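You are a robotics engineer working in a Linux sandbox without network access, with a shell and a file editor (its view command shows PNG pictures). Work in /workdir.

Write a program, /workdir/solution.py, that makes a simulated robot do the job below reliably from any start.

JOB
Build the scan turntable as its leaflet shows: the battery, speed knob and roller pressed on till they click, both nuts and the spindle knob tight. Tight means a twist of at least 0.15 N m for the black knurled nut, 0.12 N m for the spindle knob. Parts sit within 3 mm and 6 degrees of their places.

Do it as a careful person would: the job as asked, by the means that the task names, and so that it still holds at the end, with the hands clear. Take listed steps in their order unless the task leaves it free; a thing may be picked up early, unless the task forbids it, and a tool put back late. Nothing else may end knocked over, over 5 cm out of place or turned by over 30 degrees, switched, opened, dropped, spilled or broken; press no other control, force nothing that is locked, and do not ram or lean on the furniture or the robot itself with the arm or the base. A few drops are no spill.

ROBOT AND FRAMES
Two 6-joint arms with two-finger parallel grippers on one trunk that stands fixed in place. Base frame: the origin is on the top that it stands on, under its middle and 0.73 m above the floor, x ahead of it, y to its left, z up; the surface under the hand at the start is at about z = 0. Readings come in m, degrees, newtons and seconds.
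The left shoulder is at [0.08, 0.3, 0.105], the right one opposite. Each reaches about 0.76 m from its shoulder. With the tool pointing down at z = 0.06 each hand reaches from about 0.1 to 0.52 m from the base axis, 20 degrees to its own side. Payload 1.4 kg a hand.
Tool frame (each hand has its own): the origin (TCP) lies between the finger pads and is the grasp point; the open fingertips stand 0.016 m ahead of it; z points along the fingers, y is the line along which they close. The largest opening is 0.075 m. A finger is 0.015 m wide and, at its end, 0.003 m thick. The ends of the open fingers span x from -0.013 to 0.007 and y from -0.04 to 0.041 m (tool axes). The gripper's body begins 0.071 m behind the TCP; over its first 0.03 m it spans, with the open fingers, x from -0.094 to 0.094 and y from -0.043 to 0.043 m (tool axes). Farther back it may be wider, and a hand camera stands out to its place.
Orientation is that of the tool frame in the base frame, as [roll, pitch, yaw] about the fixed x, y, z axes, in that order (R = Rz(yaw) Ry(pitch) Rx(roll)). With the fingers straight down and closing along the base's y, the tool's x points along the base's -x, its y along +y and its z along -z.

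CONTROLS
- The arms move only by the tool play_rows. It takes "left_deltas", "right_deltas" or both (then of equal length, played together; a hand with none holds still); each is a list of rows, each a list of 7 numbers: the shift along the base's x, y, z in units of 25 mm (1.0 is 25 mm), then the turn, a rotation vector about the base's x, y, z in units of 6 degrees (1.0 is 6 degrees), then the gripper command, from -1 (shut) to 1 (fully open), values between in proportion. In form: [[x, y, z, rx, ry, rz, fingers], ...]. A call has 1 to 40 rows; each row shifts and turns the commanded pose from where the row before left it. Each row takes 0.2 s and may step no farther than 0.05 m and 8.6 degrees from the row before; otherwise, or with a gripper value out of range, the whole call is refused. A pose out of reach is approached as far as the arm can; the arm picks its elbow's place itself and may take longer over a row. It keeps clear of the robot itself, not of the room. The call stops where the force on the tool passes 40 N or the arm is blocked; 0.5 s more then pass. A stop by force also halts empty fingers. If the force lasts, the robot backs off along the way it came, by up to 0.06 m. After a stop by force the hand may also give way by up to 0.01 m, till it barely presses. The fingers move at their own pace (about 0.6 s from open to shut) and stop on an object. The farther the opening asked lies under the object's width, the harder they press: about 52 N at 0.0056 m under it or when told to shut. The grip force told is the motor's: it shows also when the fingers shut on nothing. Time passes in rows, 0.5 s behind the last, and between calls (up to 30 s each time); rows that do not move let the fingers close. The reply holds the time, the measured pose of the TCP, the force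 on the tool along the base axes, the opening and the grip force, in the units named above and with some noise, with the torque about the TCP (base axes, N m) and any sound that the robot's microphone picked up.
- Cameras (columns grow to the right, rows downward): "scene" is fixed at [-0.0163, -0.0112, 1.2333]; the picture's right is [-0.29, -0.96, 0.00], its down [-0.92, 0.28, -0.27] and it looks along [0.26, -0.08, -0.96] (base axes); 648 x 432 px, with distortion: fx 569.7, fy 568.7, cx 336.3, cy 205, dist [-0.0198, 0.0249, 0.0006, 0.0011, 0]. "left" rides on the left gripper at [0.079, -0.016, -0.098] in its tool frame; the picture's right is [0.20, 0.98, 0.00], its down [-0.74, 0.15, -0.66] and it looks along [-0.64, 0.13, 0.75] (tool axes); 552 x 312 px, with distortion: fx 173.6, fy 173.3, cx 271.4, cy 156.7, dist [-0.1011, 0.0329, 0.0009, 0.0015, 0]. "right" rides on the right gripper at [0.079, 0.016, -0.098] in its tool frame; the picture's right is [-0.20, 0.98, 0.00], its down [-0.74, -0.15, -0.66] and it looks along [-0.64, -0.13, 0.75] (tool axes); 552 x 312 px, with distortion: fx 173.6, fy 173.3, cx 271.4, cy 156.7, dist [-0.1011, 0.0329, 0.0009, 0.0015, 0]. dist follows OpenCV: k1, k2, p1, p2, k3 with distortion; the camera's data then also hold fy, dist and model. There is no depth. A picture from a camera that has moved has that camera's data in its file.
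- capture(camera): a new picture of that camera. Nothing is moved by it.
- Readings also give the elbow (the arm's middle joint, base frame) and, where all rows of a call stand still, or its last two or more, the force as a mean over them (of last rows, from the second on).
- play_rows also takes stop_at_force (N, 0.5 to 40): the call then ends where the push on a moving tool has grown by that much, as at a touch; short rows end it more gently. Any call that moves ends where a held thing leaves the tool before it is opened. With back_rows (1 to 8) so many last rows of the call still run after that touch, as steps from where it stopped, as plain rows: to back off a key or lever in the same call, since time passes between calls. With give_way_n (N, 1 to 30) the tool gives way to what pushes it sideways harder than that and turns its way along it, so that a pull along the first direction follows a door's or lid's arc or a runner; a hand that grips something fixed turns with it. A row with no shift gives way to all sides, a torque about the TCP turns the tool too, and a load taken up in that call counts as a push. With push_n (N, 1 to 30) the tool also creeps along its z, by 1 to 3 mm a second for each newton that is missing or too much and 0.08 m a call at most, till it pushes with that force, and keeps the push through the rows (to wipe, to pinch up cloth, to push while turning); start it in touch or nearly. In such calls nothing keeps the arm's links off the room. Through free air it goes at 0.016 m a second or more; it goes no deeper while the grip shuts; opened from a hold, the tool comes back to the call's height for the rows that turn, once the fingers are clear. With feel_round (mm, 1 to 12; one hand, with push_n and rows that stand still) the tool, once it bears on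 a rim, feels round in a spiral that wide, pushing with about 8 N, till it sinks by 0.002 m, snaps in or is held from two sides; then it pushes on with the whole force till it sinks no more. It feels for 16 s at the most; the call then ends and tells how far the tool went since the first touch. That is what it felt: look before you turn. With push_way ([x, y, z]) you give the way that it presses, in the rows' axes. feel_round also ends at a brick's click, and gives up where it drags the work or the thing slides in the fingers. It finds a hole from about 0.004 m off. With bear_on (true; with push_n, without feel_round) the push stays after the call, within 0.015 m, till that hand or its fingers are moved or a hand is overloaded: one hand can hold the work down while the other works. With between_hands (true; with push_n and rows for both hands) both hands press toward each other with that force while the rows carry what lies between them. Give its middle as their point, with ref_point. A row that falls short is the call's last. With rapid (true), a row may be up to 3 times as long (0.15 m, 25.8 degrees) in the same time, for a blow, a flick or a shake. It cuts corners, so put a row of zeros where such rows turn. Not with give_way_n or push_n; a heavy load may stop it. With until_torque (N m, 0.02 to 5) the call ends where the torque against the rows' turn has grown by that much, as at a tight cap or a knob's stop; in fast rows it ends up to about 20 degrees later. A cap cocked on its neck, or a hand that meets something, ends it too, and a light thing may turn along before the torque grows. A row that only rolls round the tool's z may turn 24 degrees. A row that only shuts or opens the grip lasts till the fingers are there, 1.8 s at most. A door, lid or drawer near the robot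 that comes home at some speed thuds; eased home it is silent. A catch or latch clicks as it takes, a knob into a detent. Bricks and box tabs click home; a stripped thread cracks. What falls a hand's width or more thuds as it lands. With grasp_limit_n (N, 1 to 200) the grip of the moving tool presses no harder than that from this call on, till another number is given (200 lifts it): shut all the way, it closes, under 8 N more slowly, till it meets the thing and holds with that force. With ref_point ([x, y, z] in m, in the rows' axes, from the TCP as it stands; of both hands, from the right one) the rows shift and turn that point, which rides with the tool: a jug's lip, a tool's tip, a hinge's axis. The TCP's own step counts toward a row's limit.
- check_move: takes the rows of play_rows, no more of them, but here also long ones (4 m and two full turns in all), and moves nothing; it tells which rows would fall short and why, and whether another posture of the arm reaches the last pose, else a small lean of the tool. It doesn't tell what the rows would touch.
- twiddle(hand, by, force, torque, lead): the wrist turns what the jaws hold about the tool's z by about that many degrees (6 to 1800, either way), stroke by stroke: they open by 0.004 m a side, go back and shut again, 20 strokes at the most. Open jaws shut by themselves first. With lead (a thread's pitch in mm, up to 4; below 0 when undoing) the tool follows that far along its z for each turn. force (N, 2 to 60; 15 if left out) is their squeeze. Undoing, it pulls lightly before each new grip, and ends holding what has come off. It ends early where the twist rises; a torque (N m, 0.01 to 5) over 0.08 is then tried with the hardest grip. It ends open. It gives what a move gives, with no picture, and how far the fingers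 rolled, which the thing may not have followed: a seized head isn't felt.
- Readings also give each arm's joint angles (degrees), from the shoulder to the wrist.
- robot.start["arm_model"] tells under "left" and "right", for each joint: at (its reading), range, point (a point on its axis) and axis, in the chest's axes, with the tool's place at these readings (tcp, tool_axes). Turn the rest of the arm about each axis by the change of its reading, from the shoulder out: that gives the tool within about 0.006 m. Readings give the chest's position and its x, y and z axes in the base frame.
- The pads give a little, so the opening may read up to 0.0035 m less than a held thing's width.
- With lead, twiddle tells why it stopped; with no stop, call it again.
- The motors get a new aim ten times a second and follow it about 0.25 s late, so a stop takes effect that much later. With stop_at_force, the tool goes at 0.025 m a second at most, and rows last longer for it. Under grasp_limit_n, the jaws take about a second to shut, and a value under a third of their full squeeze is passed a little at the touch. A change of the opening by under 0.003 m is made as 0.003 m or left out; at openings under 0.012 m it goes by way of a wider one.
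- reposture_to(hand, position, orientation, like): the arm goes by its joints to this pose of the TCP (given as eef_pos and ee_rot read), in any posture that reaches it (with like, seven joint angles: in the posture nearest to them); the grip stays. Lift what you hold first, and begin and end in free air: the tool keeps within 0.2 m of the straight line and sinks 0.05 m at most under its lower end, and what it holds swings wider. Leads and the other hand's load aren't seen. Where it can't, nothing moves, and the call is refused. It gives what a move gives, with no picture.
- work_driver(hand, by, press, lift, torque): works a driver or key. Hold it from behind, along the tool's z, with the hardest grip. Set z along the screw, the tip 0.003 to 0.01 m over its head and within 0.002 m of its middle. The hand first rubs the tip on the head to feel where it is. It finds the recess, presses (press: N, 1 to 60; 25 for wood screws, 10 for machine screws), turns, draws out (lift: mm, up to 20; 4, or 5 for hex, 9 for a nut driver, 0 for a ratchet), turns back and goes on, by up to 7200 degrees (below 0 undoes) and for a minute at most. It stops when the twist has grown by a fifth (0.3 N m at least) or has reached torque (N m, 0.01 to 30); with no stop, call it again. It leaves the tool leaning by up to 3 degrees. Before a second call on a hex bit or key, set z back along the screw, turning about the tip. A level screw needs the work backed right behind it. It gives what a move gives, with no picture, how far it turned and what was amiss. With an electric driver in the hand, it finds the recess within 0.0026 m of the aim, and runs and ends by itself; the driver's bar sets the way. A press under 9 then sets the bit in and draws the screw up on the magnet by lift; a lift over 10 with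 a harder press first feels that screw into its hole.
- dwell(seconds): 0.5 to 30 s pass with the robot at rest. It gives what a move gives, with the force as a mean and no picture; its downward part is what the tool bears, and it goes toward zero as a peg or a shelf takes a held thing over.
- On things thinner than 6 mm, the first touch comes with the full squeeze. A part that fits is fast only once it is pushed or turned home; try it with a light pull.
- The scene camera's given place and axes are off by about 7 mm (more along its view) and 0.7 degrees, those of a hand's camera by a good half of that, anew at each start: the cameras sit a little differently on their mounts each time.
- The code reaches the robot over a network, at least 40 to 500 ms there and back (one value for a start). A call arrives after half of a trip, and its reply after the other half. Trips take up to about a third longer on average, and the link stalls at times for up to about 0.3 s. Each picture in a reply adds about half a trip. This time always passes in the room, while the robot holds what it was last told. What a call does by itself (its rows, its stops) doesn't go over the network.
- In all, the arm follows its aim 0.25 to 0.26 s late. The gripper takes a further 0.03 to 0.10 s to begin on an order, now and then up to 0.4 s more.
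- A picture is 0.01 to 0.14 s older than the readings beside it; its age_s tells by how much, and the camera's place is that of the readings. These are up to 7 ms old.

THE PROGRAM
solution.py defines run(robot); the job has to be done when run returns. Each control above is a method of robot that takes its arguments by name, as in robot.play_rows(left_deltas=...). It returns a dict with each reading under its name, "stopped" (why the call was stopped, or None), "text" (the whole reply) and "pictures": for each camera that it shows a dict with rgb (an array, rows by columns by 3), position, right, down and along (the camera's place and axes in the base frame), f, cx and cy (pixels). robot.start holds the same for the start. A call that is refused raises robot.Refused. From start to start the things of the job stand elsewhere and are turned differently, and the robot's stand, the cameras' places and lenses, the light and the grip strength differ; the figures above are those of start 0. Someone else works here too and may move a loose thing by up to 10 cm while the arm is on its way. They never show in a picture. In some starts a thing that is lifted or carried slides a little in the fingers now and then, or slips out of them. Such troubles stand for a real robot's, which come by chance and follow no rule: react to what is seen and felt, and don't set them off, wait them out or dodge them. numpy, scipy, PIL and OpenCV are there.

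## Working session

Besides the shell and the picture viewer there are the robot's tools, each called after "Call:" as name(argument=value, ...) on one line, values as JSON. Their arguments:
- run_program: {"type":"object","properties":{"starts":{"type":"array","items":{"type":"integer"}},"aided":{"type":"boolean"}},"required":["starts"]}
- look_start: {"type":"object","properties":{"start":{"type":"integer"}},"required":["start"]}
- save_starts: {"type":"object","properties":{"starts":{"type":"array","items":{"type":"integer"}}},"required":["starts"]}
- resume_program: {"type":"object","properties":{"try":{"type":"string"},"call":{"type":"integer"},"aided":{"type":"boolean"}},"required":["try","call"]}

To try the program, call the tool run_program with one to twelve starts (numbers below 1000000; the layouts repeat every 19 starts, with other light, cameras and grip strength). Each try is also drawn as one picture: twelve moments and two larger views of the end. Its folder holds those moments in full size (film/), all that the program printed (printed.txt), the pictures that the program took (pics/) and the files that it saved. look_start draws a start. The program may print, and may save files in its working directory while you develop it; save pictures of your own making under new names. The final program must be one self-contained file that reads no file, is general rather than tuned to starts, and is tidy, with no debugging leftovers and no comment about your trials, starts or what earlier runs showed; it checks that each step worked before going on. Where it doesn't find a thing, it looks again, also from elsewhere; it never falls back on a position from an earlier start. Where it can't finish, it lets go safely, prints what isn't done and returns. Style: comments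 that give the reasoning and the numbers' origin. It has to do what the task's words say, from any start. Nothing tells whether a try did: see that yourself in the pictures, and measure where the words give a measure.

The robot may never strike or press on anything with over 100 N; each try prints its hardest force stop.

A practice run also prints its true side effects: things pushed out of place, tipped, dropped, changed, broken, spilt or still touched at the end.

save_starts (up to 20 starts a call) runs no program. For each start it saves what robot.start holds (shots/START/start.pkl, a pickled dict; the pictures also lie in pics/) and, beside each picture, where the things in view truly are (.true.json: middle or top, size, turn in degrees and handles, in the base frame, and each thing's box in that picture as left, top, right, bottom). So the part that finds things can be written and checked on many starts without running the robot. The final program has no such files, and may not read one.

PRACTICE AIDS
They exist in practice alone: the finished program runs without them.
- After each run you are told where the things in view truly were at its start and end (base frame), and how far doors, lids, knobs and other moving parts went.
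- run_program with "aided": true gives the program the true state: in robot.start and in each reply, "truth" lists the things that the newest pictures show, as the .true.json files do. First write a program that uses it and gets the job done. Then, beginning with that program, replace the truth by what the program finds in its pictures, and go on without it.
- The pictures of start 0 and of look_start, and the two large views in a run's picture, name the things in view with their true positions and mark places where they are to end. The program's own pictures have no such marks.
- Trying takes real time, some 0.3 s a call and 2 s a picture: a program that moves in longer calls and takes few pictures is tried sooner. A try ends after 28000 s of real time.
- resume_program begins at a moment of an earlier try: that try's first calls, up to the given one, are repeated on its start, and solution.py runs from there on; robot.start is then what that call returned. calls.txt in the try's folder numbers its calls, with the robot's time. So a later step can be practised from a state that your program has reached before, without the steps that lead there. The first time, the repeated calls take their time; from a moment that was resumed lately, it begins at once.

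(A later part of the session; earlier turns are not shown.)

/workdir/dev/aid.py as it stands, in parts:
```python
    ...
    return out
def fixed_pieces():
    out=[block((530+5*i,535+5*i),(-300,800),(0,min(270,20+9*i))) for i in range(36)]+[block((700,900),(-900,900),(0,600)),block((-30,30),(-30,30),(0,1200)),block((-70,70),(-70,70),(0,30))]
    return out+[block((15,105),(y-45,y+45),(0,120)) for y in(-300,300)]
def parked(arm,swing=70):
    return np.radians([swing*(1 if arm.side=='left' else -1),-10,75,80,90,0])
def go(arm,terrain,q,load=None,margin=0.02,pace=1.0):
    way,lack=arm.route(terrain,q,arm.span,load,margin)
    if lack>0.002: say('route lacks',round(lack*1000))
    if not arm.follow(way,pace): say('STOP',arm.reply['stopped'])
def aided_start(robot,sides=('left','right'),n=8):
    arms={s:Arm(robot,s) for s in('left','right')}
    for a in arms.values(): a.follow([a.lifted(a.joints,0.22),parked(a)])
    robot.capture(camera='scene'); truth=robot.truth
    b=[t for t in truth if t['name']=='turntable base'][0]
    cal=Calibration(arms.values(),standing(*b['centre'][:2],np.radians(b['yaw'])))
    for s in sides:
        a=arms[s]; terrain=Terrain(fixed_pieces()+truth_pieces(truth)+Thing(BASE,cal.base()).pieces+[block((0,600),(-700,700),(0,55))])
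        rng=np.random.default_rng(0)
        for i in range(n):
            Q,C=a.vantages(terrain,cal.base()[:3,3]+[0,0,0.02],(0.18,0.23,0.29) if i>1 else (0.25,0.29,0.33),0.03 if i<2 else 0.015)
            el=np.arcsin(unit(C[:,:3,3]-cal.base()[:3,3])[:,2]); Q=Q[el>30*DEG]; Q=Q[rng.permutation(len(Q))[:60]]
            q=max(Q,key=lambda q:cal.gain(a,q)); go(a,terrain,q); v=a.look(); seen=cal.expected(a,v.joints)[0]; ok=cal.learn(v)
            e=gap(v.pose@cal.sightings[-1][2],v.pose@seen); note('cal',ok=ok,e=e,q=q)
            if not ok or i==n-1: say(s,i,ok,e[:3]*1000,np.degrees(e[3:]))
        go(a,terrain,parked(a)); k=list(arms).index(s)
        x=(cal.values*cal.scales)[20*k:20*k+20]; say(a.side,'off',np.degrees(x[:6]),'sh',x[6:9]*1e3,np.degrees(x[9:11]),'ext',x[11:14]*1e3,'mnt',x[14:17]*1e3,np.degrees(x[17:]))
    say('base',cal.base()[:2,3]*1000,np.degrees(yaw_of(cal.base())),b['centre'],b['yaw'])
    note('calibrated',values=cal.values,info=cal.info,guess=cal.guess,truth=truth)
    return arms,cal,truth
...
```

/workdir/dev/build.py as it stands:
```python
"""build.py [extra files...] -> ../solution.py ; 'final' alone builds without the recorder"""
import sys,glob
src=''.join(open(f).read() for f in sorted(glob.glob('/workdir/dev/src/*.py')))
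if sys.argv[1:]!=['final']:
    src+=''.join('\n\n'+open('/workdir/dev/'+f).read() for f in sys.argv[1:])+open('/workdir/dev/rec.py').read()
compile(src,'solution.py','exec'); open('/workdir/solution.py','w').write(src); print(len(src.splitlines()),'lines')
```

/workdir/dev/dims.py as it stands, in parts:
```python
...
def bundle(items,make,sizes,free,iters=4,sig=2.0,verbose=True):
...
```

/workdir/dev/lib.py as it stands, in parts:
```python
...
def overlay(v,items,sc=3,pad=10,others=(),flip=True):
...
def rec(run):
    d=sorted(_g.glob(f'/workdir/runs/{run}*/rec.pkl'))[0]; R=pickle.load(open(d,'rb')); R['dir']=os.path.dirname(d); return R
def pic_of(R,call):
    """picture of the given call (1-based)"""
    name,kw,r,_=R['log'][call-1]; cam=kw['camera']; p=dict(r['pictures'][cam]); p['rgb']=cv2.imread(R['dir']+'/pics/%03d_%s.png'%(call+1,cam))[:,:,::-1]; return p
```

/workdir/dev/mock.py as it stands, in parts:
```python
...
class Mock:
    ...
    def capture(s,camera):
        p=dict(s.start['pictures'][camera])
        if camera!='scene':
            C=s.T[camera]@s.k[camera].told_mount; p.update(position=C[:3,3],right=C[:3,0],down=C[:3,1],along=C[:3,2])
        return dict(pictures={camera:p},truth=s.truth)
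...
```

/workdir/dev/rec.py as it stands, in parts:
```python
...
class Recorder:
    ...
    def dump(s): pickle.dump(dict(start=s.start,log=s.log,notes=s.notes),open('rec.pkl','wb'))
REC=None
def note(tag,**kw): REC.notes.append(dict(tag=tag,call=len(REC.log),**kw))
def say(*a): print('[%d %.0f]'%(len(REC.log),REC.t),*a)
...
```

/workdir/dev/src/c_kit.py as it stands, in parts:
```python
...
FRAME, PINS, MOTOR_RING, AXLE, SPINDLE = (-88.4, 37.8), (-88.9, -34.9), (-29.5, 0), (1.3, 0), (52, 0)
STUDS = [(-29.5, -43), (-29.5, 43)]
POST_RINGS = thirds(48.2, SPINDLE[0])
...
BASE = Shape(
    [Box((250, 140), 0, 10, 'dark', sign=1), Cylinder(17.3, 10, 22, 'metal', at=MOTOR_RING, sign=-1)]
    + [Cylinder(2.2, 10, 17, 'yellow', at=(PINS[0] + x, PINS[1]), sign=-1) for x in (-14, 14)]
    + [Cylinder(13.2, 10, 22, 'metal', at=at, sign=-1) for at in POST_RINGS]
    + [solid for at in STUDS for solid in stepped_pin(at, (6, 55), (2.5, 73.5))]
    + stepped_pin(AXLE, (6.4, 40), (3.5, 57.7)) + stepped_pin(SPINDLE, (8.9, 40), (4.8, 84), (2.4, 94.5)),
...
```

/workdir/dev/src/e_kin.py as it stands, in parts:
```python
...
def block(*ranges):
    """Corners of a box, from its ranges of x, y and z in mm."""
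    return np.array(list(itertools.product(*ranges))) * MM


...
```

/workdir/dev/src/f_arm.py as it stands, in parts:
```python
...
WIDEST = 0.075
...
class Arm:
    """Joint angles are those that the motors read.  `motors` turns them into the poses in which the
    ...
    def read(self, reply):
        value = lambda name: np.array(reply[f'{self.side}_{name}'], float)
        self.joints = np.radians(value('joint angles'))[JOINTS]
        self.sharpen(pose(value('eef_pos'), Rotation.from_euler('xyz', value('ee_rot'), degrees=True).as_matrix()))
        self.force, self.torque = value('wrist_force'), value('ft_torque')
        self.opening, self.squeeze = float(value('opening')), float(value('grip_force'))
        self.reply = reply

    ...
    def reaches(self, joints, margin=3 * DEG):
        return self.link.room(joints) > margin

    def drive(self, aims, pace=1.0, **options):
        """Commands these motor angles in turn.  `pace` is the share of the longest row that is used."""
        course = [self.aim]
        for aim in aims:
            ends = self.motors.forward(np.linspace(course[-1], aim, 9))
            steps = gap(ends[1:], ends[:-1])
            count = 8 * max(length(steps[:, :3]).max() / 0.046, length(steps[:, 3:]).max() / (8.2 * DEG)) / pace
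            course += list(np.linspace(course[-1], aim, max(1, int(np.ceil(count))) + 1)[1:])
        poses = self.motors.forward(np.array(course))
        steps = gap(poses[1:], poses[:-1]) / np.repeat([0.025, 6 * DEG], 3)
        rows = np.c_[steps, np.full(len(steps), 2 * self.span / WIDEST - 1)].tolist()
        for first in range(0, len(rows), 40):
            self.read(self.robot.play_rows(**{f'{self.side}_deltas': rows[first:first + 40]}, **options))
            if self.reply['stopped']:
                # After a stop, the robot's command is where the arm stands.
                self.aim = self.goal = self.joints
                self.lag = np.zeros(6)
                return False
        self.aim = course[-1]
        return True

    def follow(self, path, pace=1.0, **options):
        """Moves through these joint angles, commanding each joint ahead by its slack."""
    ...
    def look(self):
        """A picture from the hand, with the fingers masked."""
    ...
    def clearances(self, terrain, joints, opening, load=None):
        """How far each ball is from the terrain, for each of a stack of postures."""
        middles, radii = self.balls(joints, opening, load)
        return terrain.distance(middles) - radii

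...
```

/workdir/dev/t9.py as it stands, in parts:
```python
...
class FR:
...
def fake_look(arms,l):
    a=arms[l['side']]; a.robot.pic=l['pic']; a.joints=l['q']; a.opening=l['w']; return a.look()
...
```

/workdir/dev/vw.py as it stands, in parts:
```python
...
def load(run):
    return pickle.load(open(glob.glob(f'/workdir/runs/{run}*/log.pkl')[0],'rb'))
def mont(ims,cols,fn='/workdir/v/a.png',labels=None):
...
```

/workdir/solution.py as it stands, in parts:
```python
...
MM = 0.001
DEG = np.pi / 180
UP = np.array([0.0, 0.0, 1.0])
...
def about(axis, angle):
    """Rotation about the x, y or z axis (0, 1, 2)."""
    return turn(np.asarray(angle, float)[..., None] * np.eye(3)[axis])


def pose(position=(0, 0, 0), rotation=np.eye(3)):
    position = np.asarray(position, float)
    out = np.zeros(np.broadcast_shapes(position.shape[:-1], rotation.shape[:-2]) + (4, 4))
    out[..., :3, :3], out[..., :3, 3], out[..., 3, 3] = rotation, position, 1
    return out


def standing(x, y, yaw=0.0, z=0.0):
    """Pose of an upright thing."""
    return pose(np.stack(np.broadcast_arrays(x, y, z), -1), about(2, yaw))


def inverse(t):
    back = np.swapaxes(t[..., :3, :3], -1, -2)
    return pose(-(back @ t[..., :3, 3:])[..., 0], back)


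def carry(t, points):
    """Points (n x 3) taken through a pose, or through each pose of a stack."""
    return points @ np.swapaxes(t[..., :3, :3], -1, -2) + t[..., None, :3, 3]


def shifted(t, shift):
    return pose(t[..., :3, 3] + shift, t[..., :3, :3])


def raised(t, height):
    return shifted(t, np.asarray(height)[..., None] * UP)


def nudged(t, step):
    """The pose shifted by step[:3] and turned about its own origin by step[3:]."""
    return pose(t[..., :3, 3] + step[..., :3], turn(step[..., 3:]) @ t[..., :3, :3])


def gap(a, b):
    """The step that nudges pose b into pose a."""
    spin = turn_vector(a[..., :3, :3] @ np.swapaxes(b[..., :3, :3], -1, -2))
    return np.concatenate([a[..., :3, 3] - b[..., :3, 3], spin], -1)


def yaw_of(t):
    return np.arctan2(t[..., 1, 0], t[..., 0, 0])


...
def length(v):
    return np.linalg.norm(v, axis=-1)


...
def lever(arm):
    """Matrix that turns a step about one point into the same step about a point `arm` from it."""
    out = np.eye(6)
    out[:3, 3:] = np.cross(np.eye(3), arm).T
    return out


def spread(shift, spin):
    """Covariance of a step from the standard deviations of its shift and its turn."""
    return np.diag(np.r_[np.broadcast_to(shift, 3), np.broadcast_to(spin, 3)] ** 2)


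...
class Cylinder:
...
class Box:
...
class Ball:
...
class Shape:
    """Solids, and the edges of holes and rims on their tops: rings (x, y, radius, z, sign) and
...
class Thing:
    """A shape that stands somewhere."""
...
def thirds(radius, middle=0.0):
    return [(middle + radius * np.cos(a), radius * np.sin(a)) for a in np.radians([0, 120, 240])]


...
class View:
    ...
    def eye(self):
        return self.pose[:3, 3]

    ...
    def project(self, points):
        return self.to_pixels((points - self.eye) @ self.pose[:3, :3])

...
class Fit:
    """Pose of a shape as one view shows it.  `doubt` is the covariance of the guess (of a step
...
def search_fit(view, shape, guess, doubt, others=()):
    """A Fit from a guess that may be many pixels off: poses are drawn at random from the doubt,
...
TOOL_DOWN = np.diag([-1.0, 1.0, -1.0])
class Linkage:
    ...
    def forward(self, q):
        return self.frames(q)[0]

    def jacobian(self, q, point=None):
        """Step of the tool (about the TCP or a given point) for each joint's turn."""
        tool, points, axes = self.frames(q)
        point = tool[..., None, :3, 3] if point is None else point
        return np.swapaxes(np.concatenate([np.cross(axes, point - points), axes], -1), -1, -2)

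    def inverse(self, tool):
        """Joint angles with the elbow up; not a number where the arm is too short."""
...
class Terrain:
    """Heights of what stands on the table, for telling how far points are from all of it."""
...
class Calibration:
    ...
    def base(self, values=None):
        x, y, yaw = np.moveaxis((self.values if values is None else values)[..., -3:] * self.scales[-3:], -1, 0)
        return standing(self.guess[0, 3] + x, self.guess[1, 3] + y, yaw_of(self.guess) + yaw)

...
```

```bash
cd /workdir/dev
sed -i "s/swing\*(1 if arm.side=='left' else -1)/-swing/" aid.py
python - <<'E'
p='/workdir/dev/src/f_arm.py'; s=open(p).read()
s=s.replace("""            if self.reply['stopped']:
                # After a stop, the robot's command is where the arm stands.""","""            if self.reply['stopped'] or 'out of reach' in self.reply['text']:
                # The robot then takes its command back to where the arm stands.""")
open(p,'w').write(s)
E
cat > t17.py <<'E'
from dims import *
from t9 import FR,fake_look
C=Cylinder
P={
'speed controller':(lambda b:Shape([Box((b['a'],b['b']),0,b['h'],'blue'),C(b['r1'],b['h'],b['h1'],'metal',at=(b['x'],b['y'])),C(b['r2'],b['h1'],b['h2'],'metal',at=(b['x'],b['y']))]),dict(a=46,b=36,h=16,r1=5.5,h1=20,r2=3,h2=31,x=0,y=0)),
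'battery pack':(lambda b:Shape([Box((b['a'],b['b']),0,b['h'],'green')]),dict(a=52,b=30,h=20)),
'can motor':(lambda b:Shape([C(b['r'],0,b['h'],'metal'),C(b['r2'],b['h'],b['h2'],'metal')],rings=[(0,0,b['r'],b['b0'],0),(0,0,b['r'],b['b1'],0)]),dict(r=13,h=28,r2=2,h2=39,b0=10,b1=20)),
'speed knob':(lambda b:Shape([C(b['r'],0,b['h'],'white')]),dict(r=10,h=15)),
'drive roller':(lambda b:Shape([C(b['r'],0,b['h'],'orange')]),dict(r=8,h=13)),
'idler wheel':(lambda b:Shape([C(b['r'],0,b['h'],'black')],rings=[(0,0,b['r1'],b['h'],-1),(0,0,b['r2'],b['h'],1)]),dict(r=22,h=12,r1=17,r2=4)),
'drum wheel':(lambda b:Shape([C(b['r'],0,b['h'],'white'),C(b['r1'],b['h'],b['h1'],'white')],rings=[(0,0,b['r2'],b['h1'],1)]),dict(r=28,h=12,r1=16,h1=22,r2=5)),
'ball post':(lambda b:Shape([C(b['r'],0,b['h'],'dark'),Ball(b['rb'],b['zb'],'metal')]),dict(r=9,h=46,rb=6,zb=46)),
'motor bridge':(lambda b:Shape([Box((b['a'],b['b']),0,b['h'],'red')],rings=[(0,s*b['y'],b['r'],b['h'],1) for s in(-1,1)]),dict(a=26,b=110,h=10,y=43,r=3.5)),
'black knurled nut':(lambda b:Shape([C(b['r'],0,b['h'],'black')],rings=[(0,0,b['r2'],b['h'],1)]),dict(r=11,h=16,r2=3)),
'scan platter':(lambda b:Shape([C(b['r'],0,b['h'],'grey'),C(b['r1'],b['h'],b['h1'],'grey')]+[C(b['rb'],b['h'],b['hb'],'grey',at=at) for at in thirds(b['d'])],rings=[(0,0,b['r2'],b['h1'],1)]+[(*at,b['ri'],b['hb'],1) for at in thirds(b['d'])]),dict(r=64,h=6,r1=14,h1=22,rb=7,hb=14,d=48,r2=5,ri=4)),
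'spindle knob':(lambda b:Shape([C(b['r'],0,b['h'],'metal')]),dict(r=16,h=16)),
'marker peg':(lambda b:Shape([C(b['r0'],0,b['h0'],'blue'),C(b['r'],b['h0'],b['h'],'blue'),Ball(b['rb'],b['zb'],'white')]),dict(r0=3.5,h0=9,r=6.5,h=30,rb=8,zb=37)),
}
rb=FR(17); arms={s:Arm(rb,s) for s in('left','right')}
for k,(d,m) in pickle.load(open('cal17.pkl','rb')).items(): arms[k].link=copy.copy(arms[k].motors); arms[k].link.__dict__.update(d); arms[k].mount=m
L=load('006_start17')+load('007_start17'); ims=[]; ALL={}
for name,(make,S0) in P.items():
    items=[]
    for l in L:
        if l['tag']!=name: continue
        v=fake_look(arms,l); T=[t for ll in L for t in ll['truth'] or [] if t['name']==name]
        if 'c' in l: T=[t for t in T if length(np.array(t['centre'])-l['c'])<0.01] or [dict(centre=l['c'],yaw=0)]
        if not T: print('no truth',name); continue
        t=min(T,key=lambda t:length(v.project(np.array(t['centre']))-v.centre))
        g=standing(*t['centre'][:2],np.radians(t['yaw'])); D=spread([3*MM]*2+[.7*MM],[.3*DEG]*2+[1*DEG])
        if name=='spindle knob': D[:2,:2]*=9
        f=search_fit(v,make(S0),g,D)
        if f.count>20: items.append(dict(view=v,pose=f.pose,guess=g,doubt=D))
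    print(name,len(items),end=' '); s=bundle(items,make,S0,list(S0),iters=6)
    print('      err',[tuple((gap(i['pose'],i['guess'])[:3]*1e3).round(1).tolist()) for i in items])
    ALL[name]=[(i['view'].rgb,i['view'].pose,i['pose']) for i in items]
    for i in sorted(items,key=lambda i:length(i['view'].eye-i['pose'][:3,3]))[:2]:
        o=overlay(i['view'],[(make(s),i['pose'])],sc=6,pad=5); k=250/max(o.shape[:2]); ims.append(cv2.resize(o,None,fx=k,fy=k,interpolation=cv2.INTER_AREA))
mont(ims,7)
E
python t17.py
```

```text
speed controller 3 match 0.83 a=45.82(0.43) b=35.40(0.33) h=14.04(0.36) r1=5.65(0.07) h1=17.47(0.35) r2=3.05(0.06) h2=28.02(0.34) x=-0.46(0.07) y=-0.13(0.07)
      err [(0.1, 1.4, -0.8), (2.0, 1.6, -0.3), (-0.5, 1.2, 0.2)]
battery pack 3 match 0.86 a=50.06(0.24) b=28.85(0.18) h=17.56(0.11)
      err [(-5.8, 0.1, -1.7), (-3.7, -1.5, -0.6), (-2.4, -0.3, 0.5)]
can motor 3 match 0.54 r=12.98(0.12) h=29.02(0.38) r2=1.83(0.07) h2=40.55(0.38) b0=10.38(0.47) b1=21.27(0.41)
      err [(-3.5, 0.3, -1.4), (-1.9, 0.8, 1.5), (-0.8, 2.2, -0.2)]
speed knob 2 match 0.89 r=9.17(0.09) h=15.04(0.29)
      err [(0.0, -3.2, -0.2), (1.8, -2.1, -0.0)]
drive roller 2 match 0.93 r=7.78(0.06) h=11.37(0.21)
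      err [(-1.1, -3.9, -0.4), (0.3, -1.2, 0.1)]
idler wheel 3 match 0.94 r=21.21(0.14) h=10.67(0.09) r1=16.39(0.11) r2=3.64(0.08)
      err [(-0.8, 5.0, -1.5), (-1.0, 2.8, -0.6), (2.1, 1.4, 0.5)]
drum wheel 3 match 0.66 r=27.72(0.15) h=10.43(0.21) r1=15.80(0.09) h1=20.42(0.20) r2=5.03(0.06)
      err [(-2.0, 3.1, 0.5), (-0.7, 0.5, -0.2), (1.7, -1.1, -0.2)]
ball post 3 match 0.91 r=8.75(0.05) h=43.24(0.23) rb=6.51(0.20) zb=42.44(0.37)
      err [(-1.4, 0.3, -0.5), (-0.5, 0.1, -0.6), (0.3, -0.7, 0.3)]
motor bridge 3 match 0.95 a=25.21(0.18) b=105.56(0.71) h=8.54(0.07) y=41.57(0.29) r=3.13(0.07)
      err [(-3.9, 4.8, -1.8), (-1.3, 3.8, -1.0), (-0.1, 0.1, 0.1)]
black knurled nut 0 match nan r=11.00(2.00) h=16.00(2.00) r2=3.00(2.00)
      err []
scan platter 3 match 0.71 r=63.99(0.61) h=3.99(0.65) r1=15.02(0.15) h1=19.91(0.53) rb=7.63(0.09) hb=13.22(0.58) d=48.11(0.46) r2=5.24(0.06) ri=3.98(0.06)
      err [(-1.2, -2.4, -0.4), (-0.6, -3.8, -0.6), (0.1, 0.7, 0.6)]
spindle knob 3 match 0.65 r=16.18(0.09) h=14.71(0.18)
      err [(29.6, -9.7, 2.4), (7.6, 12.0, -1.2), (4.5, 14.8, 0.3)]
marker peg 3 match 0.84 r0=3.80(0.07) h0=9.06(0.16) r=6.24(0.05) h=29.46(0.22) rb=7.86(0.06) zb=35.24(0.23)
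      err [(-2.7, -2.6, -0.1), (-2.2, -0.4, 0.0), (-0.9, -0.7, -0.4)]
numpy/_core/fromnumeric.py:3860: RuntimeWarning: Mean of empty slice.
  return _methods._mean(a, axis=axis, dtype=dtype,
numpy/_core/_methods.py:144: RuntimeWarning: invalid value encountered in scalar divide
  ret = ret.dtype.type(ret / rcount)
```

View /workdir/v/a.png

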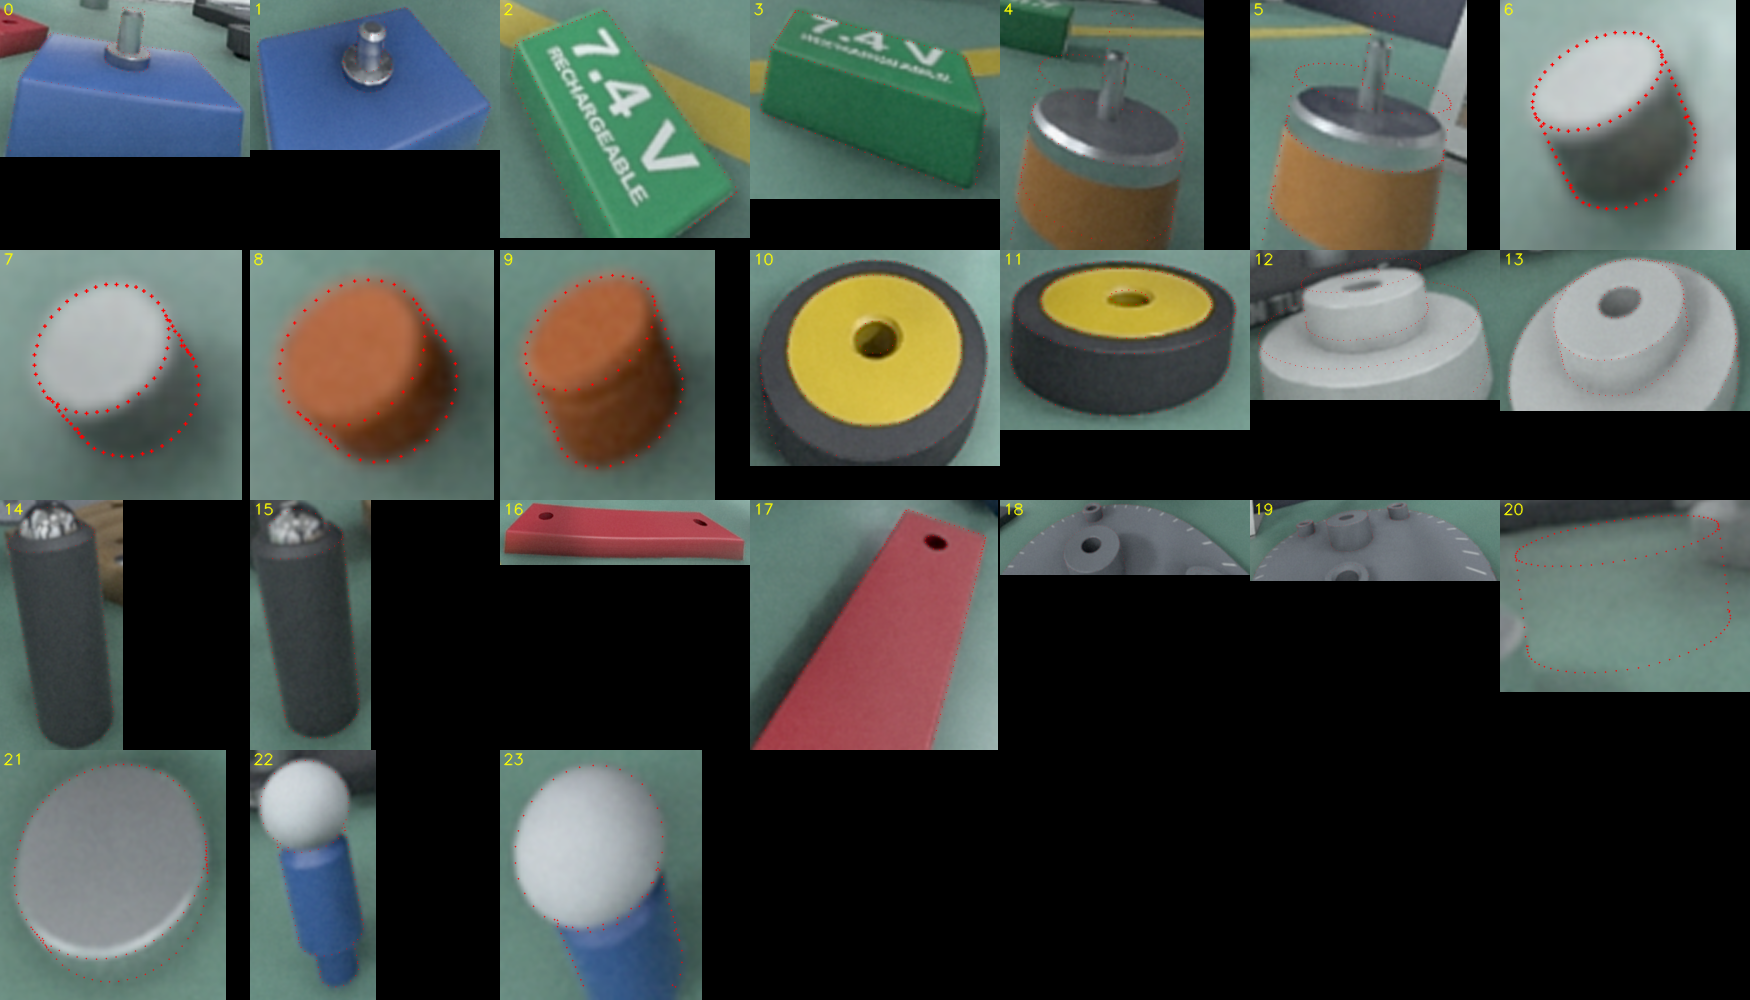

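```bash
cd /workdir/dev; cat >> src/c_kit.py <<'E'


class Kind(Shape):
    """A kind of part.  It is gripped with the fingertips `tip` above its foot, across one of its
    `widths` (along its y and, if there are two, along its x), or anyhow if the grip is `round`.
    Turned by `period` degrees it looks the same."""

    def __init__(self, name, solids, tip, widths, round=True, period=15, **marks):
        super().__init__(solids, **marks)
        self.name, self.tip, self.period = name, tip * MM, period
        self.grips = {yaw: widths[0] * MM for yaw in range(0, 360, 15)} if round else {
            yaw + half: width * MM for yaw, width in zip((0, 90), widths) for half in (0, 180) if width}


CONTROLLER = Kind('speed controller', [Box((46, 36), 0, 16, 'blue'), Cylinder(5.6, 16, 19, 'metal'),
                                       Cylinder(3, 19, 30, 'metal')], 6, (36, 46), round=False, period=180)
BATTERY = Kind('battery', [Box((52, 30), 0, 19.5, 'green')], 10, (30, 52), round=False, period=180)
MOTOR = Kind('motor', [Cylinder(13, 0, 4, 'metal'), Cylinder(13, 4, 21, 'orange'), Cylinder(13, 21, 26, 'metal'),
                       Cylinder(2, 26, 38, 'metal')], 16, (26,))
SPEED_KNOB = Kind('speed knob', [Cylinder(9.6, 0, 15, 'white')], 5, (20,))
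ROLLER = Kind('roller', [Cylinder(8, 0, 12.5, 'orange')], 5, (16,))
IDLER = Kind('idler', [Cylinder(22, 0, 11.7, 'black')], 5, (44,), rings=[(0, 0, 17, 11.7, -1), (0, 0, 3.8, 11.7, 1)])
DRUM = Kind('drum', [Cylinder(28, 0, 11.7, 'white'), Cylinder(16, 11.7, 21.7, 'white')], 16, (32,),
            rings=[(0, 0, 5.1, 21.7, 1)])
POST = Kind('ball post', [Cylinder(9, 0, 45, 'dark'), Ball(6.7, 44.5, 'metal')], 28, (18,))
BRIDGE = Kind('bridge', [Box((26, 110), 0, 9.7, 'red')], 4.5, (0, 26), round=False, period=180,
              rings=[(0, y, 3.3, 9.7, 1) for y in (-43, 43)])
NUT = Kind('nut', [Cylinder(11, 0, 15.7, 'black')], 6, (22,), rings=[(0, 0, 3, 15.7, 1)])
BOSSES = thirds(48)
PLATTER = Kind('platter', [Cylinder(64, 0, 5.7, 'grey'), Cylinder(15, 5.7, 21.7, 'grey')]
               + [Cylinder(7.6, 5.7, 15, 'grey', at=at) for at in BOSSES], 11, (30,), period=120,
               rings=[(0, 0, 5.2, 21.7, 1)] + [(*at, 4, 15, 1) for at in BOSSES])
SPINDLE_KNOB = Kind('spindle knob', [Cylinder(16, 0, 15.7, 'metal')], 6, (32,))
PEG = Kind('marker peg', [Cylinder(3.8, 0, 10, 'blue'), Cylinder(6.4, 10, 30.5, 'blue'), Ball(8, 36.7, 'white')], 22, (16,))
E
cat >> src/f_arm.py <<'E'

    def line(self, tool, step=3 * MM):
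        """Joint angles along a straight way of the tool from its last goal; None if it is out of reach."""
        start = self.link.forward(self.goal)
        way = gap(tool, start)
        count = 1 + int(max(length(way[:3]), 0.1 * length(way[3:])) / step)
        path = self.link.inverse(nudged(start, np.linspace(0, 1, count + 1)[1:, None] * way))
        return path if np.all(self.reaches(path, 0.5 * DEG)) else None

    def trim(self, step):
        """Turns the joints by a small step from where they stand, in free air."""
        self.bias = np.clip(self.bias + self.goal - self.joints, -2.5 * DEG, 2.5 * DEG)
        self.goal = self.joints
        return self.follow(self.joints + np.where(np.abs(step) > 0.06 * DEG, step, 0))

    def settle(self, tool, point, within=0.4 * MM):
        """Brings a point of the tool (given in its frame) to where it is at this pose of the tool.
        The big joints stick and slip by mm, so small errors are left to the wrist."""
        weights = 1 / np.r_[0.2 * MM, 0.2 * MM, 1 * MM, [1 * DEG] * 3]
        for _ in range(7):
            here = self.tool @ pose(point)
            miss = gap(tool @ pose(point), here)
            if length(miss[:2]) < within and abs(miss[2]) < within + MM and length(miss[3:]) < 1.5 * DEG:
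                return True
            rates = weights[:, None] * self.link.jacobian(self.joints, here[:3, 3])
            step = np.linalg.solve(rates, weights * miss)
            if length(miss[:2]) < 2 * MM and abs(miss[2]) < within + MM and length(miss[3:]) < 1 * DEG:
                step = np.r_[0, 0, 0, np.linalg.lstsq(rates[:, 3:], weights * miss, rcond=None)[0]]
            if not self.trim(step):
                break
        return False

    def set_fingers(self, span, **options):
        self.span = float(np.clip(span, 0, WIDEST))
        return self.drive([self.aim], **options)
E
cat >> rec.py <<'E'
import io
def _named(): return {id(v):k for k,v in globals().items() if isinstance(v,type) and v.__module__==Recorder.__module__ or isinstance(v,Shape) or type(v).__name__=='Step'}
def checkpoint(obj):
    names=_named()
    class P(pickle.Pickler):
        def persistent_id(s,o): return 'REC' if o is REC else names.get(id(o))
    f=io.BytesIO(); P(f,4).dump(obj); open('ck_%d.pkl'%(len(REC.log)+BASECALL),'wb').write(f.getvalue()); print('ck',len(REC.log)+BASECALL)
def restore():
    class U(pickle.Unpickler):
        def persistent_load(s,k): return globals()[k]
    return U(io.BytesIO(zlib.decompress(base64.b64decode(STATE)))).load()
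E
cat > build.py <<'E'
"""build.py [extra files...] [ck file] -> ../solution.py ; 'final' alone builds without the recorder"""
import sys,glob,base64,zlib,re
src=''.join(open(f).read() for f in sorted(glob.glob('/workdir/dev/src/*.py')))
if sys.argv[1:]!=['final']:
    ck=[f for f in sys.argv[1:] if f.endswith('.pkl')]
    src+=''.join('\n\n'+open('/workdir/dev/'+f).read() for f in sys.argv[1:] if f.endswith('.py'))+open('/workdir/dev/rec.py').read()
    src+=''.join(a+'\n' for a in sys.argv[1:] if '=' in a)
    src+='STATE=%r\nBASECALL=%d\n'%((base64.b64encode(zlib.compress(open(ck[0],'rb').read())),int(re.findall(r'ck_(\d+)',ck[0])[0])) if ck else (None,0))
compile(src,'solution.py','exec'); open('/workdir/solution.py','w').write(src); print(len(src.splitlines()),'lines')
E
cat > xl.py <<'E'
TIP=np.array([1.7,0,16])*MM
TNAME={'speed controller':CONTROLLER,'battery pack':BATTERY,'can motor':MOTOR,'speed knob':SPEED_KNOB,'drive roller':ROLLER,'idler wheel':IDLER,'drum wheel':DRUM,'ball post':POST,'motor bridge':BRIDGE,'black knurled nut':NUT,'scan platter':PLATTER,'spindle knob':SPINDLE_KNOB,'marker peg':PEG}
# kind, xy, seat z, entry z, how
STEPS=[(CONTROLLER,PINS,10,17,'drop'),(BATTERY,FRAME,10,16,'click'),(MOTOR,MOTOR_RING,10,22,'drop'),(SPEED_KNOB,PINS,30,40,'click'),(ROLLER,MOTOR_RING,39,48,'click'),(IDLER,AXLE,40,58,'drop'),(DRUM,SPINDLE,40,95,'drop')]+[(POST,at,10,22,'drop') for at in POST_RINGS]+[(BRIDGE,MOTOR_RING,55,74,'drop')]+[(NUT,at,65,74,'screw') for at in STUDS]+[(PLATTER,SPINDLE,62,95,'drop'),(SPINDLE_KNOB,SPINDLE,84,95,'screw')]+[(PEG,at,68,77,'drop') for at in thirds(48,52)]
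def grasp_pose(kind,yaw,tilt):
    R=about(2,yaw*DEG)@about(1,-tilt*DEG)@TOOL_DOWN
    return pose(kind.tip*UP-R@TIP,R)
YAWS=np.arange(0,360,15); TILTS=np.array([-10,0,6,12,18,24,30,36])
class X:
    def __init__(s,robot,sides=('left','right')):
        s.robot=robot; s.arms,s.cal,truth=aided_start(robot,sides); s.sides=sides; s.mounted=[]; s.loose=[]; s.base=Thing(BASE,s.cal.base()); s.extra=[]
        s.merge(robot.start['truth']); s.merge(truth)
    def merge(s,truth):
        for t in truth or []:
            k=TNAME.get(t['name'])
            if k and t['foot_top_z'][0]<0.004 and not any(length(o.pose[:2,3]-t['centre'][:2])<0.015 for o in s.loose): s.loose.append(Thing(k,standing(*t['centre'][:2],np.radians(t['yaw']))))
    def terrain(s): return Terrain(fixed_pieces()+s.extra+[p for t in [s.base]+s.mounted+s.loose for p in t.pieces])
    def costs(s,arm,terrain,kind,place,rise,spare):
        out=np.full((len(TILTS),len(YAWS)),np.inf)
        G=grasp_pose(kind,*np.meshgrid(YAWS,TILTS)); T=place@G; q=arm.link.inverse(T); q2=arm.link.inverse(raised(T,rise))
        room=np.minimum(arm.link.room(q),arm.link.room(q2)); ok=room>3*DEG
        if ok.any():
            c=arm.clearances(terrain,q[ok],min(WIDEST,max(kind.grips.values())+spare)); tips=c[:,:40].min(1); rest=c[:,40:].min(1)
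            out[ok]=np.where((tips>0.0005)&(rest>0.003),np.exp(-tips/0.003)+3*np.exp(-rest/0.006)+2*np.exp(-room[ok]/(8*DEG))+((np.meshgrid(YAWS,TILTS)[1][ok]-12)/20)**2,np.inf)
        return out
    def plan(s,kind,seat,rise,tilts=None):
        terrain=s.terrain(); best=(np.inf,)
        for arm in [s.arms[d] for d in s.sides]:
            D=s.costs(arm,terrain,kind,seat,rise,0.008)
            if tilts is not None: D[~np.isin(TILTS,tilts)]=np.inf
            for part in s.loose:
                if part.shape is not kind: continue
                P=s.costs(arm,terrain,kind,part.pose,kind.height-kind.tip+0.012,0.016)
                for g in kind.grips:
                    for k in range(0,360,kind.period):
                        c=P[:,g//15]+D[:,(g+k)%360//15]
                        if c.min()<best[0]: best=(c.min(),arm,part,g,k,TILTS[c.argmin()])
        return best
    def goto(s,arm,tool,load=None):
        for a in s.arms.values():
            if a is not arm and length(a.goal-parked(a))>0.1: go(a,s.terrain(),parked(a))
        go(arm,s.terrain(),arm.link.inverse(tool),load,0.015)
    def near(s,part): return [t for t in [s.base]+s.mounted+s.loose if t is not part and length(t.pose[:3,3]-part.pose[:3,3])<t.shape.radius+0.12]
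    def pick(s,arm,part,g,tilt):
        kind=part.shape; G=grasp_pose(kind,g,tilt); rise=kind.height-kind.tip+0.012; arm.span=min(WIDEST,kind.grips[g]+0.018)
        s.goto(arm,raised(part.pose@G,rise)); p0=part.pose
        yawd=0 if kind.period==15 else 2*DEG
        v=arm.look(); f=search_fit(v,kind,part.pose,spread([4*MM,4*MM,0.8*MM],[.3*DEG,.3*DEG,yawd+1e-5]),s.near(part)); part.pose=standing(*f.pose[:2,3],yaw_of(f.pose))
        say(' hover fit %.2f'%f.match,gap(f.pose,p0)[:3]*1e3); note('view',kind=kind.name,what='hover',cam=v.pose,tool=arm.tool,w=arm.opening,pose=f.pose,truth=p0)
        arm.follow(arm.line(raised(part.pose@G,0.003),8*MM),0.3); n=len(REC.log); ok=arm.settle(part.pose@G,TIP,0.7*MM); n=len(REC.log)-n
        v=arm.look(); f=Fit(v,kind,part.pose,spread([2*MM,2*MM,0.6*MM],[.3*DEG,.3*DEG,yawd/2+1e-5]),s.near(part)); say(' settle',ok,n,'low fit %.2f'%f.match,gap(f.pose,part.pose)[:3]*1e3)
        note('view',kind=kind.name,what='low',cam=v.pose,tool=arm.tool,w=arm.opening,pose=f.pose,truth=p0)
        part.pose=f.pose; arm.set_fingers(0); H=inverse(arm.tool)@part.pose; s.loose.remove(part)
        say(' grip',arm.opening,arm.squeeze,'H',(inverse(H)@pose(TIP))[:3,3]*1e3)
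        arm.follow(arm.line(raised(arm.link.forward(arm.goal),0.015),8*MM),0.3)
        H[1,3]=0
        return H
    def inhand(s,arm,v,kind,H,sd=1.0):
        P=arm.tool@H; ax=np.kron(np.eye(2),arm.tool[:3,:3]); D=ax@spread(np.array([1.2,.6,.6])*MM*sd,np.array([.7,1.5,.7])*DEG*sd)@ax.T
        f=Fit(v,kind,P,D); H2=inverse(arm.tool)@f.pose; e=gap(H2,H)
        note('view',kind=kind.name,what='held',cam=v.pose,tool=arm.tool,w=arm.opening,pose=f.pose,guess=P)
        return H2,f,e
    def local_base(s,v,held):
        L=lever(s.base.pose[:3,3]-v.eye); D=L@spread(1.5*MM,.4*DEG)@L.T
        f=Fit(v,BASE,s.base.pose,D,s.mounted+held); note('view',kind='base',what='base',cam=v.pose,tool=v.arm.tool,w=v.arm.opening,pose=f.pose,others=[(t.shape.name,t.pose) for t in s.mounted+held]); return f
    def align(s,arm,kind,H,rel,z,off=(0,0)):
        v=arm.look(); H2,f,e=s.inhand(arm,v,kind,H); fb=s.local_base(v,[Thing(kind,f.pose)])
        want=raised(shifted(fb.pose@rel,np.r_[off,0]*MM),z)
        if kind.period==15: want=pose(want[:3,3],about(2,yaw_of(f.pose)))
        tool=want@inverse(H2); miss=gap(want,f.pose); n=len(REC.log); arm.follow(arm.line(tool,8*MM),0.3); ok=arm.settle(tool,H2[:3,3])
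        say(' held %.2f'%f.match,e[:3]*1e3,np.degrees(e[3:]),'base %.2f %d'%(fb.match,fb.count),gap(fb.pose@rel,s.base.pose@rel)[:3]*1e3,'miss',miss[:3]*1e3,'settle',ok,len(REC.log)-n)
        return H2,tool,fb.pose
    def sound(s,arm): return ' '.join(l for l in arm.reply['text'].split('\n') if not l.startswith(('left','right','chest','time_s')) or 'reach' in l)
    def descend(s,arm,H,tool,B,rel,depths,show=True):
        out=[]
        for d in depths:
            ok=arm.follow(arm.line(raised(tool,-d*MM)),0.2); p=(inverse(B)@arm.tool@H)[:3,3]-np.r_[rel[:2,3],0]
            out.append('%.0f:(%.1f %.1f %.1f) %.0f%s'%(d,*(p*1e3),arm.force[2],s.sound(arm)))
            if not ok: break
        if show: say(' | '.join(out))
        return p[2]
    def tell(s,kind):
        s.robot.capture(camera='scene'); b=[t for t in s.robot.truth if t['name']=='turntable base']
        for t in s.robot.truth:
            if TNAME.get(t['name']) is kind and t['foot_top_z'][0]>0.004: say(' TRUE',t['name'],(inverse(standing(*b[0]['centre'][:2],np.radians(b[0]['yaw'])))@np.r_[t['centre'],1])[:2]*1e3,t['foot_top_z'],t['yaw']-b[0]['yaw'],t['tilt'],'base',b[0]['centre'],b[0]['yaw'])
    def bring(s,i,tilts=None):
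        kind,xy,z0,z1,how=STEPS[i]; rel=standing(xy[0]*MM,xy[1]*MM,0,z0*MM); rise=(z1-z0+8)*MM
        best=s.plan(kind,s.base.pose@rel,rise,tilts)
        if best[0]==np.inf: say('no plan',kind.name); return None
        c,arm,part,g,k,tilt=best; say(kind.name,arm.side,'cost %.1f'%c,g,k,tilt); rel=rel@standing(0,0,k*DEG)
        H=s.pick(arm,part,g,tilt); s.goto(arm,raised(s.base.pose@rel,rise)@inverse(H),carry(H,kind.hull))
        H2,tool,B=s.align(arm,kind,H,rel,(z1-z0+4)*MM)
        return arm,kind,H,rel
    def release(s,arm,kind,H,rel):
        here=arm.tool; arm.follow(arm.joints); arm.set_fingers(arm.opening+0.012); s.mounted.append(Thing(kind,s.base.pose@rel))
        way=arm.line(raised(here,0.01),8*MM)
        if way is not None: arm.follow(way,0.3)
        v=arm.look(); note('view',kind=kind.name,what='mounted',cam=v.pose,tool=arm.tool,w=arm.opening,pose=s.base.pose@rel)
        go(arm,s.terrain(),parked(arm)); s.tell(kind)
    def step(s,i):
        r=s.bring(i)
        if r is None: return
        arm,kind,H,rel=r; _,xy,z0,z1,how=STEPS[i]; checkpoint((s,r))
        H2,tool,B=s.align(arm,kind,H,rel,(z1-z0+3)*MM); full=z1-z0+3
        depths=[2,4,6,8]+list(np.arange(11,full+3,4 if full<30 else 7))+[full+4]+([full+d for d in(8,12,16,20,25,30)] if how=='click' else [full+7])
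        z=s.descend(arm,H2,tool,B,rel,depths); arm.look()
        s.release(arm,kind,H2,rel); checkpoint(s)
E
cat > x2.py <<'E'
def run(robot):
    s=restore() if STATE else X(robot)
    if not STATE: checkpoint(s)
    for i in TODO: s.step(i)
E
python build.py aid.py xl.py x2.py "TODO=range(11)"; python mock.py 17 | grep -v '^ck' | grep 'cost\|plan\|Error\|File\|lack\|wall'
```

```text
1130 lines
[37 0] speed controller left cost 1.0 180 180 12
[81 0] route lacks 4
[83 0] no plan battery
[83 0] motor left cost 2.6 300 75 24
[96 0] route lacks 3
[130 0] speed knob right cost 2.0 15 135 6
[180 0] route lacks 8
[182 0] roller right cost 1.1 0 165 12
[231 0] route lacks 7
[233 0] idler right cost 0.9 315 195 12
[282 0] drum right cost 1.1 90 45 12
[333 0] route lacks 7
[335 0] ball post right cost 1.1 60 300 6
[348 0] route lacks 3
[382 0] ball post right cost 1.4 105 30 12
[427 0] route lacks 4
[429 0] ball post right cost 2.0 345 75 18
[461 0] route lacks 4
[463 0] bridge right cost 2.9 90 0 30
wall 14 calls 512 sim 0
```

```bash
cd /workdir/dev; python - <<'E'
s=open('aid.py').read()
s=s.replace("def fixed_pieces():\n    out=[block((530+5*i,535+5*i),(-300,800),(0,min(270,20+9*i))) for i in range(36)]","def fixed_pieces(by):\n    by=by*1000; out=[block((535+5*i,540+5*i),ys,(0,min(270,15+9*i))) for i in range(36) for ys in((by-230,by+230),(by+450,900))]")
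s=s.replace("fixed_pieces()+truth_pieces","fixed_pieces(b['centre'][1])+truth_pieces")
open('aid.py','w').write(s)
s=open('xl.py').read().replace("fixed_pieces()","fixed_pieces(s.base.pose[1,3])"); open('xl.py','w').write(s)
E
python build.py aid.py xl.py x2.py "TODO=range(5)"; python mock.py 17 | grep -v '^ck' | grep 'cost\|plan\|Error\|File\|wall'
```

```text
1130 lines
[37 0] speed controller left cost 1.0 180 180 12
[83 0] battery left cost 1.3 0 0 24
[134 0] motor left cost 2.6 300 75 24
[181 0] speed knob right cost 2.0 15 135 6
[233 0] roller right cost 1.1 0 165 12
wall 10 calls 284 sim 0
```

Call:
run_program(starts=[17], aided=true)

```text
start 17: the program ran to its end; ended at 215 s after 133 calls; force stops 0; side effects: tt motor is still touched; picture: runs/010_start17/film.png
truly, at the start (base frame, m): turntable base middle [0.411, -0.149, 0.048], turned -90.0 degrees; speed controller middle [0.308, 0.113, 0.016], turned 73.0 degrees; can motor middle [0.489, 0.072, 0.02], turned 13.0 degrees; idler wheel middle [0.239, 0.048, 0.006], turned 179.0 degrees; drum wheel middle [0.284, -0.14, 0.011], turned -24.0 degrees; ball post middle [0.514, -0.06, 0.026], turned 32.0 degrees; ball post middle [0.228, -0.448, 0.026], turned -156.0 degrees; ball post middle [0.254, -0.265, 0.026], turned -17.0 degrees; motor bridge middle [0.404, 0.17, 0.005], turned -50.0 degrees; scan platter middle [0.445, -0.401, 0.011], turned -93.0 degrees; marker peg middle [0.256, -0.21, 0.022], turned 82.0 degrees; marker peg middle [0.178, -0.167, 0.022], turned -138.0 degrees; battery pack middle [0.537, 0.204, 0.01], turned -38.0 degrees; speed knob middle [0.139, -0.24, 0.008], turned -20.0 degrees; drive roller middle [0.196, -0.265, 0.007], turned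 -54.0 degrees; black knurled nut middle [0.368, 0.015, 0.008], turned -48.0 degrees
truly, at the end (base frame, m): turntable base middle [0.411, -0.149, 0.048], turned -90.0 degrees; speed controller middle [0.369, -0.059, 0.035], turned 90.0 degrees; can motor middle [0.489, 0.072, 0.02], turned 13.0 degrees; idler wheel middle [0.239, 0.048, 0.006], turned 179.0 degrees; drum wheel middle [0.284, -0.14, 0.011], turned -24.0 degrees; ball post middle [0.514, -0.06, 0.026], turned 32.0 degrees; ball post middle [0.228, -0.448, 0.026], turned -156.0 degrees; ball post middle [0.254, -0.265, 0.026], turned -17.0 degrees; motor bridge middle [0.404, 0.17, 0.005], turned -50.0 degrees; scan platter middle [0.445, -0.401, 0.011], turned -93.0 degrees; marker peg middle [0.256, -0.21, 0.022], turned 82.0 degrees; marker peg middle [0.182, -0.355, 0.022], turned 99.0 degrees; marker peg middle [0.178, -0.167, 0.022], turned -138.0 degrees; battery pack middle [0.449, -0.061, 0.025], turned -90.0 degrees; speed knob middle [0.139, -0.24, 0.008], turned -20.0 degrees; drive roller middle [0.196, -0.265, 0.007], turned -54.0 degrees
54 52.3 H [-2.87  1.46  2.03]
[60 126]  held 0.70 [ 0.45  0.22 -0.3 ] [-0.51 -0.8   1.24] base 0.68 502 [ 0.49 -0.08  0.26] miss [5.42 3.98 0.77] settle False 8
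ck 60
[62 128]  held 0.71 [ 0.54  0.31 -0.5 ] [-0.48 -0.55  1.04] base 0.69 490 [-0.79  1.38  0.81] miss [ 2.75  0.77 -1.25] settle True 1
[69 134] 2:(0.2 0.2 19.4) 5 | 4:(0.1 0.1 19.3) 7 | 6:(0.1 0.2 19.2) 7 | 8:(0.1 0.2 19.0) 8 | 11:(-0.0 0.4 18.6) 8 | 14:(-0.1 0.4 18.4) 10 | 17:(-0.1 0.5 18.3) 12
[76 144]  TRUE speed controller [-90. -42.] [0.014, 0.056] 180.0 22 base [0.411, -0.149, 0.048] -90.0
ck 76
[76 144] battery left cost 1.5 0 0 24
[78 149]  hover fit 0.81 [ 0.39 -0.72 -2.44]
[87 157]  settle False 7 low fit 0.74 [ 0.18  2.86 -1.88]
[88 159]  grip 0.0292 51.8 H [-3.08 -2.16  8.86]
[99 172]  held 0.87 [ 1.26 -0.65 -0.48] [-0.73  1.27 -1.01] base 0.72 510 [-1.67 -0.87 -0.14] miss [ 0.62 -1.82  0.03] settle False 8
ck 99
[102 175]  held 0.83 [ 1.45 -0.83 -0.67] [-0.06  1.27 -1.03] base 0.75 537 [-2.05 -1.05 -0.36] miss [ 0.82  0.19 -6.36] settle True 2
[114 187] 2:(0.3 -0.4 18.3) -0 | 4:(0.5 -0.4 18.4) 1 | 6:(0.5 -0.4 18.1) 1 | 8:(0.5 -0.9 17.6) 2 | 11:(0.1 -0.7 17.3) 3 | 13:(0.1 -0.8 17.1) 0 | 17:(0.3 -1.2 16.4) 4 | 21:(0.4 -1.2 16.2) 4 | 25:(0.3 -1.2 15.9) 6 | 29:(0.3 -1.7 15.5) 8 | 34:(0.6 -1.7 14.8) 8 | 39:(0.5 -1.8 14.4) 8
[121 197]  TRUE battery pack [-88.  38.] [0.015, 0.035] 0.0 0 base [0.411, -0.149, 0.048] -90.0
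ck 121
[121 197] motor right cost 2.5 30 150 24
[123 204]  hover fit 0.49 [9.21 7.81 0.86]
[132 213]  settle False 7 low fit 0.51 [2.24 2.26 0.45]
[133 215]  grip 0.0248 52.2 H [-7.4  -3.66 10.74]
Traceback (most recent call last):
  File "solution.py", line 1114, in run
    try: _run(REC)
         ~~~~^^^^^
  File "solution.py", line 1088, in run
    for i in TODO: s.step(i)
                   ~~~~~~^^^
  File "solution.py", line 1076, in step
    r=s.bring(i)
  File "solution.py", line 1066, in bring
    H=s.pick(arm,part,g,tilt); s.goto(arm,raised(s.base.pose@rel,rise)@inverse(H),carry(H,kind.hull))
  File "solution.py", line 1030, in pick
    arm.follow(arm.line(raised(arm.link.forward(arm.goal),0.015),8*MM),0.3)
    ~~~~~~~~~~^^^^^^^^^^^^^^^^^^^^^^^^^^^^^^^^^^^^^^^^^^^^^^^^^^^^^^^^^^^^^
  File "solution.py", line 749, in follow
    self.lag = np.where(np.abs(goal - self.goal) > 0.06 * DEG, np.sign(goal - self.goal), self.lag)
                               ~~~~~^~~~~~~~~~~
TypeError: unsupported operand type(s) for -: 'NoneType' and 'float'

wall 91 calls 133 sim 215
```

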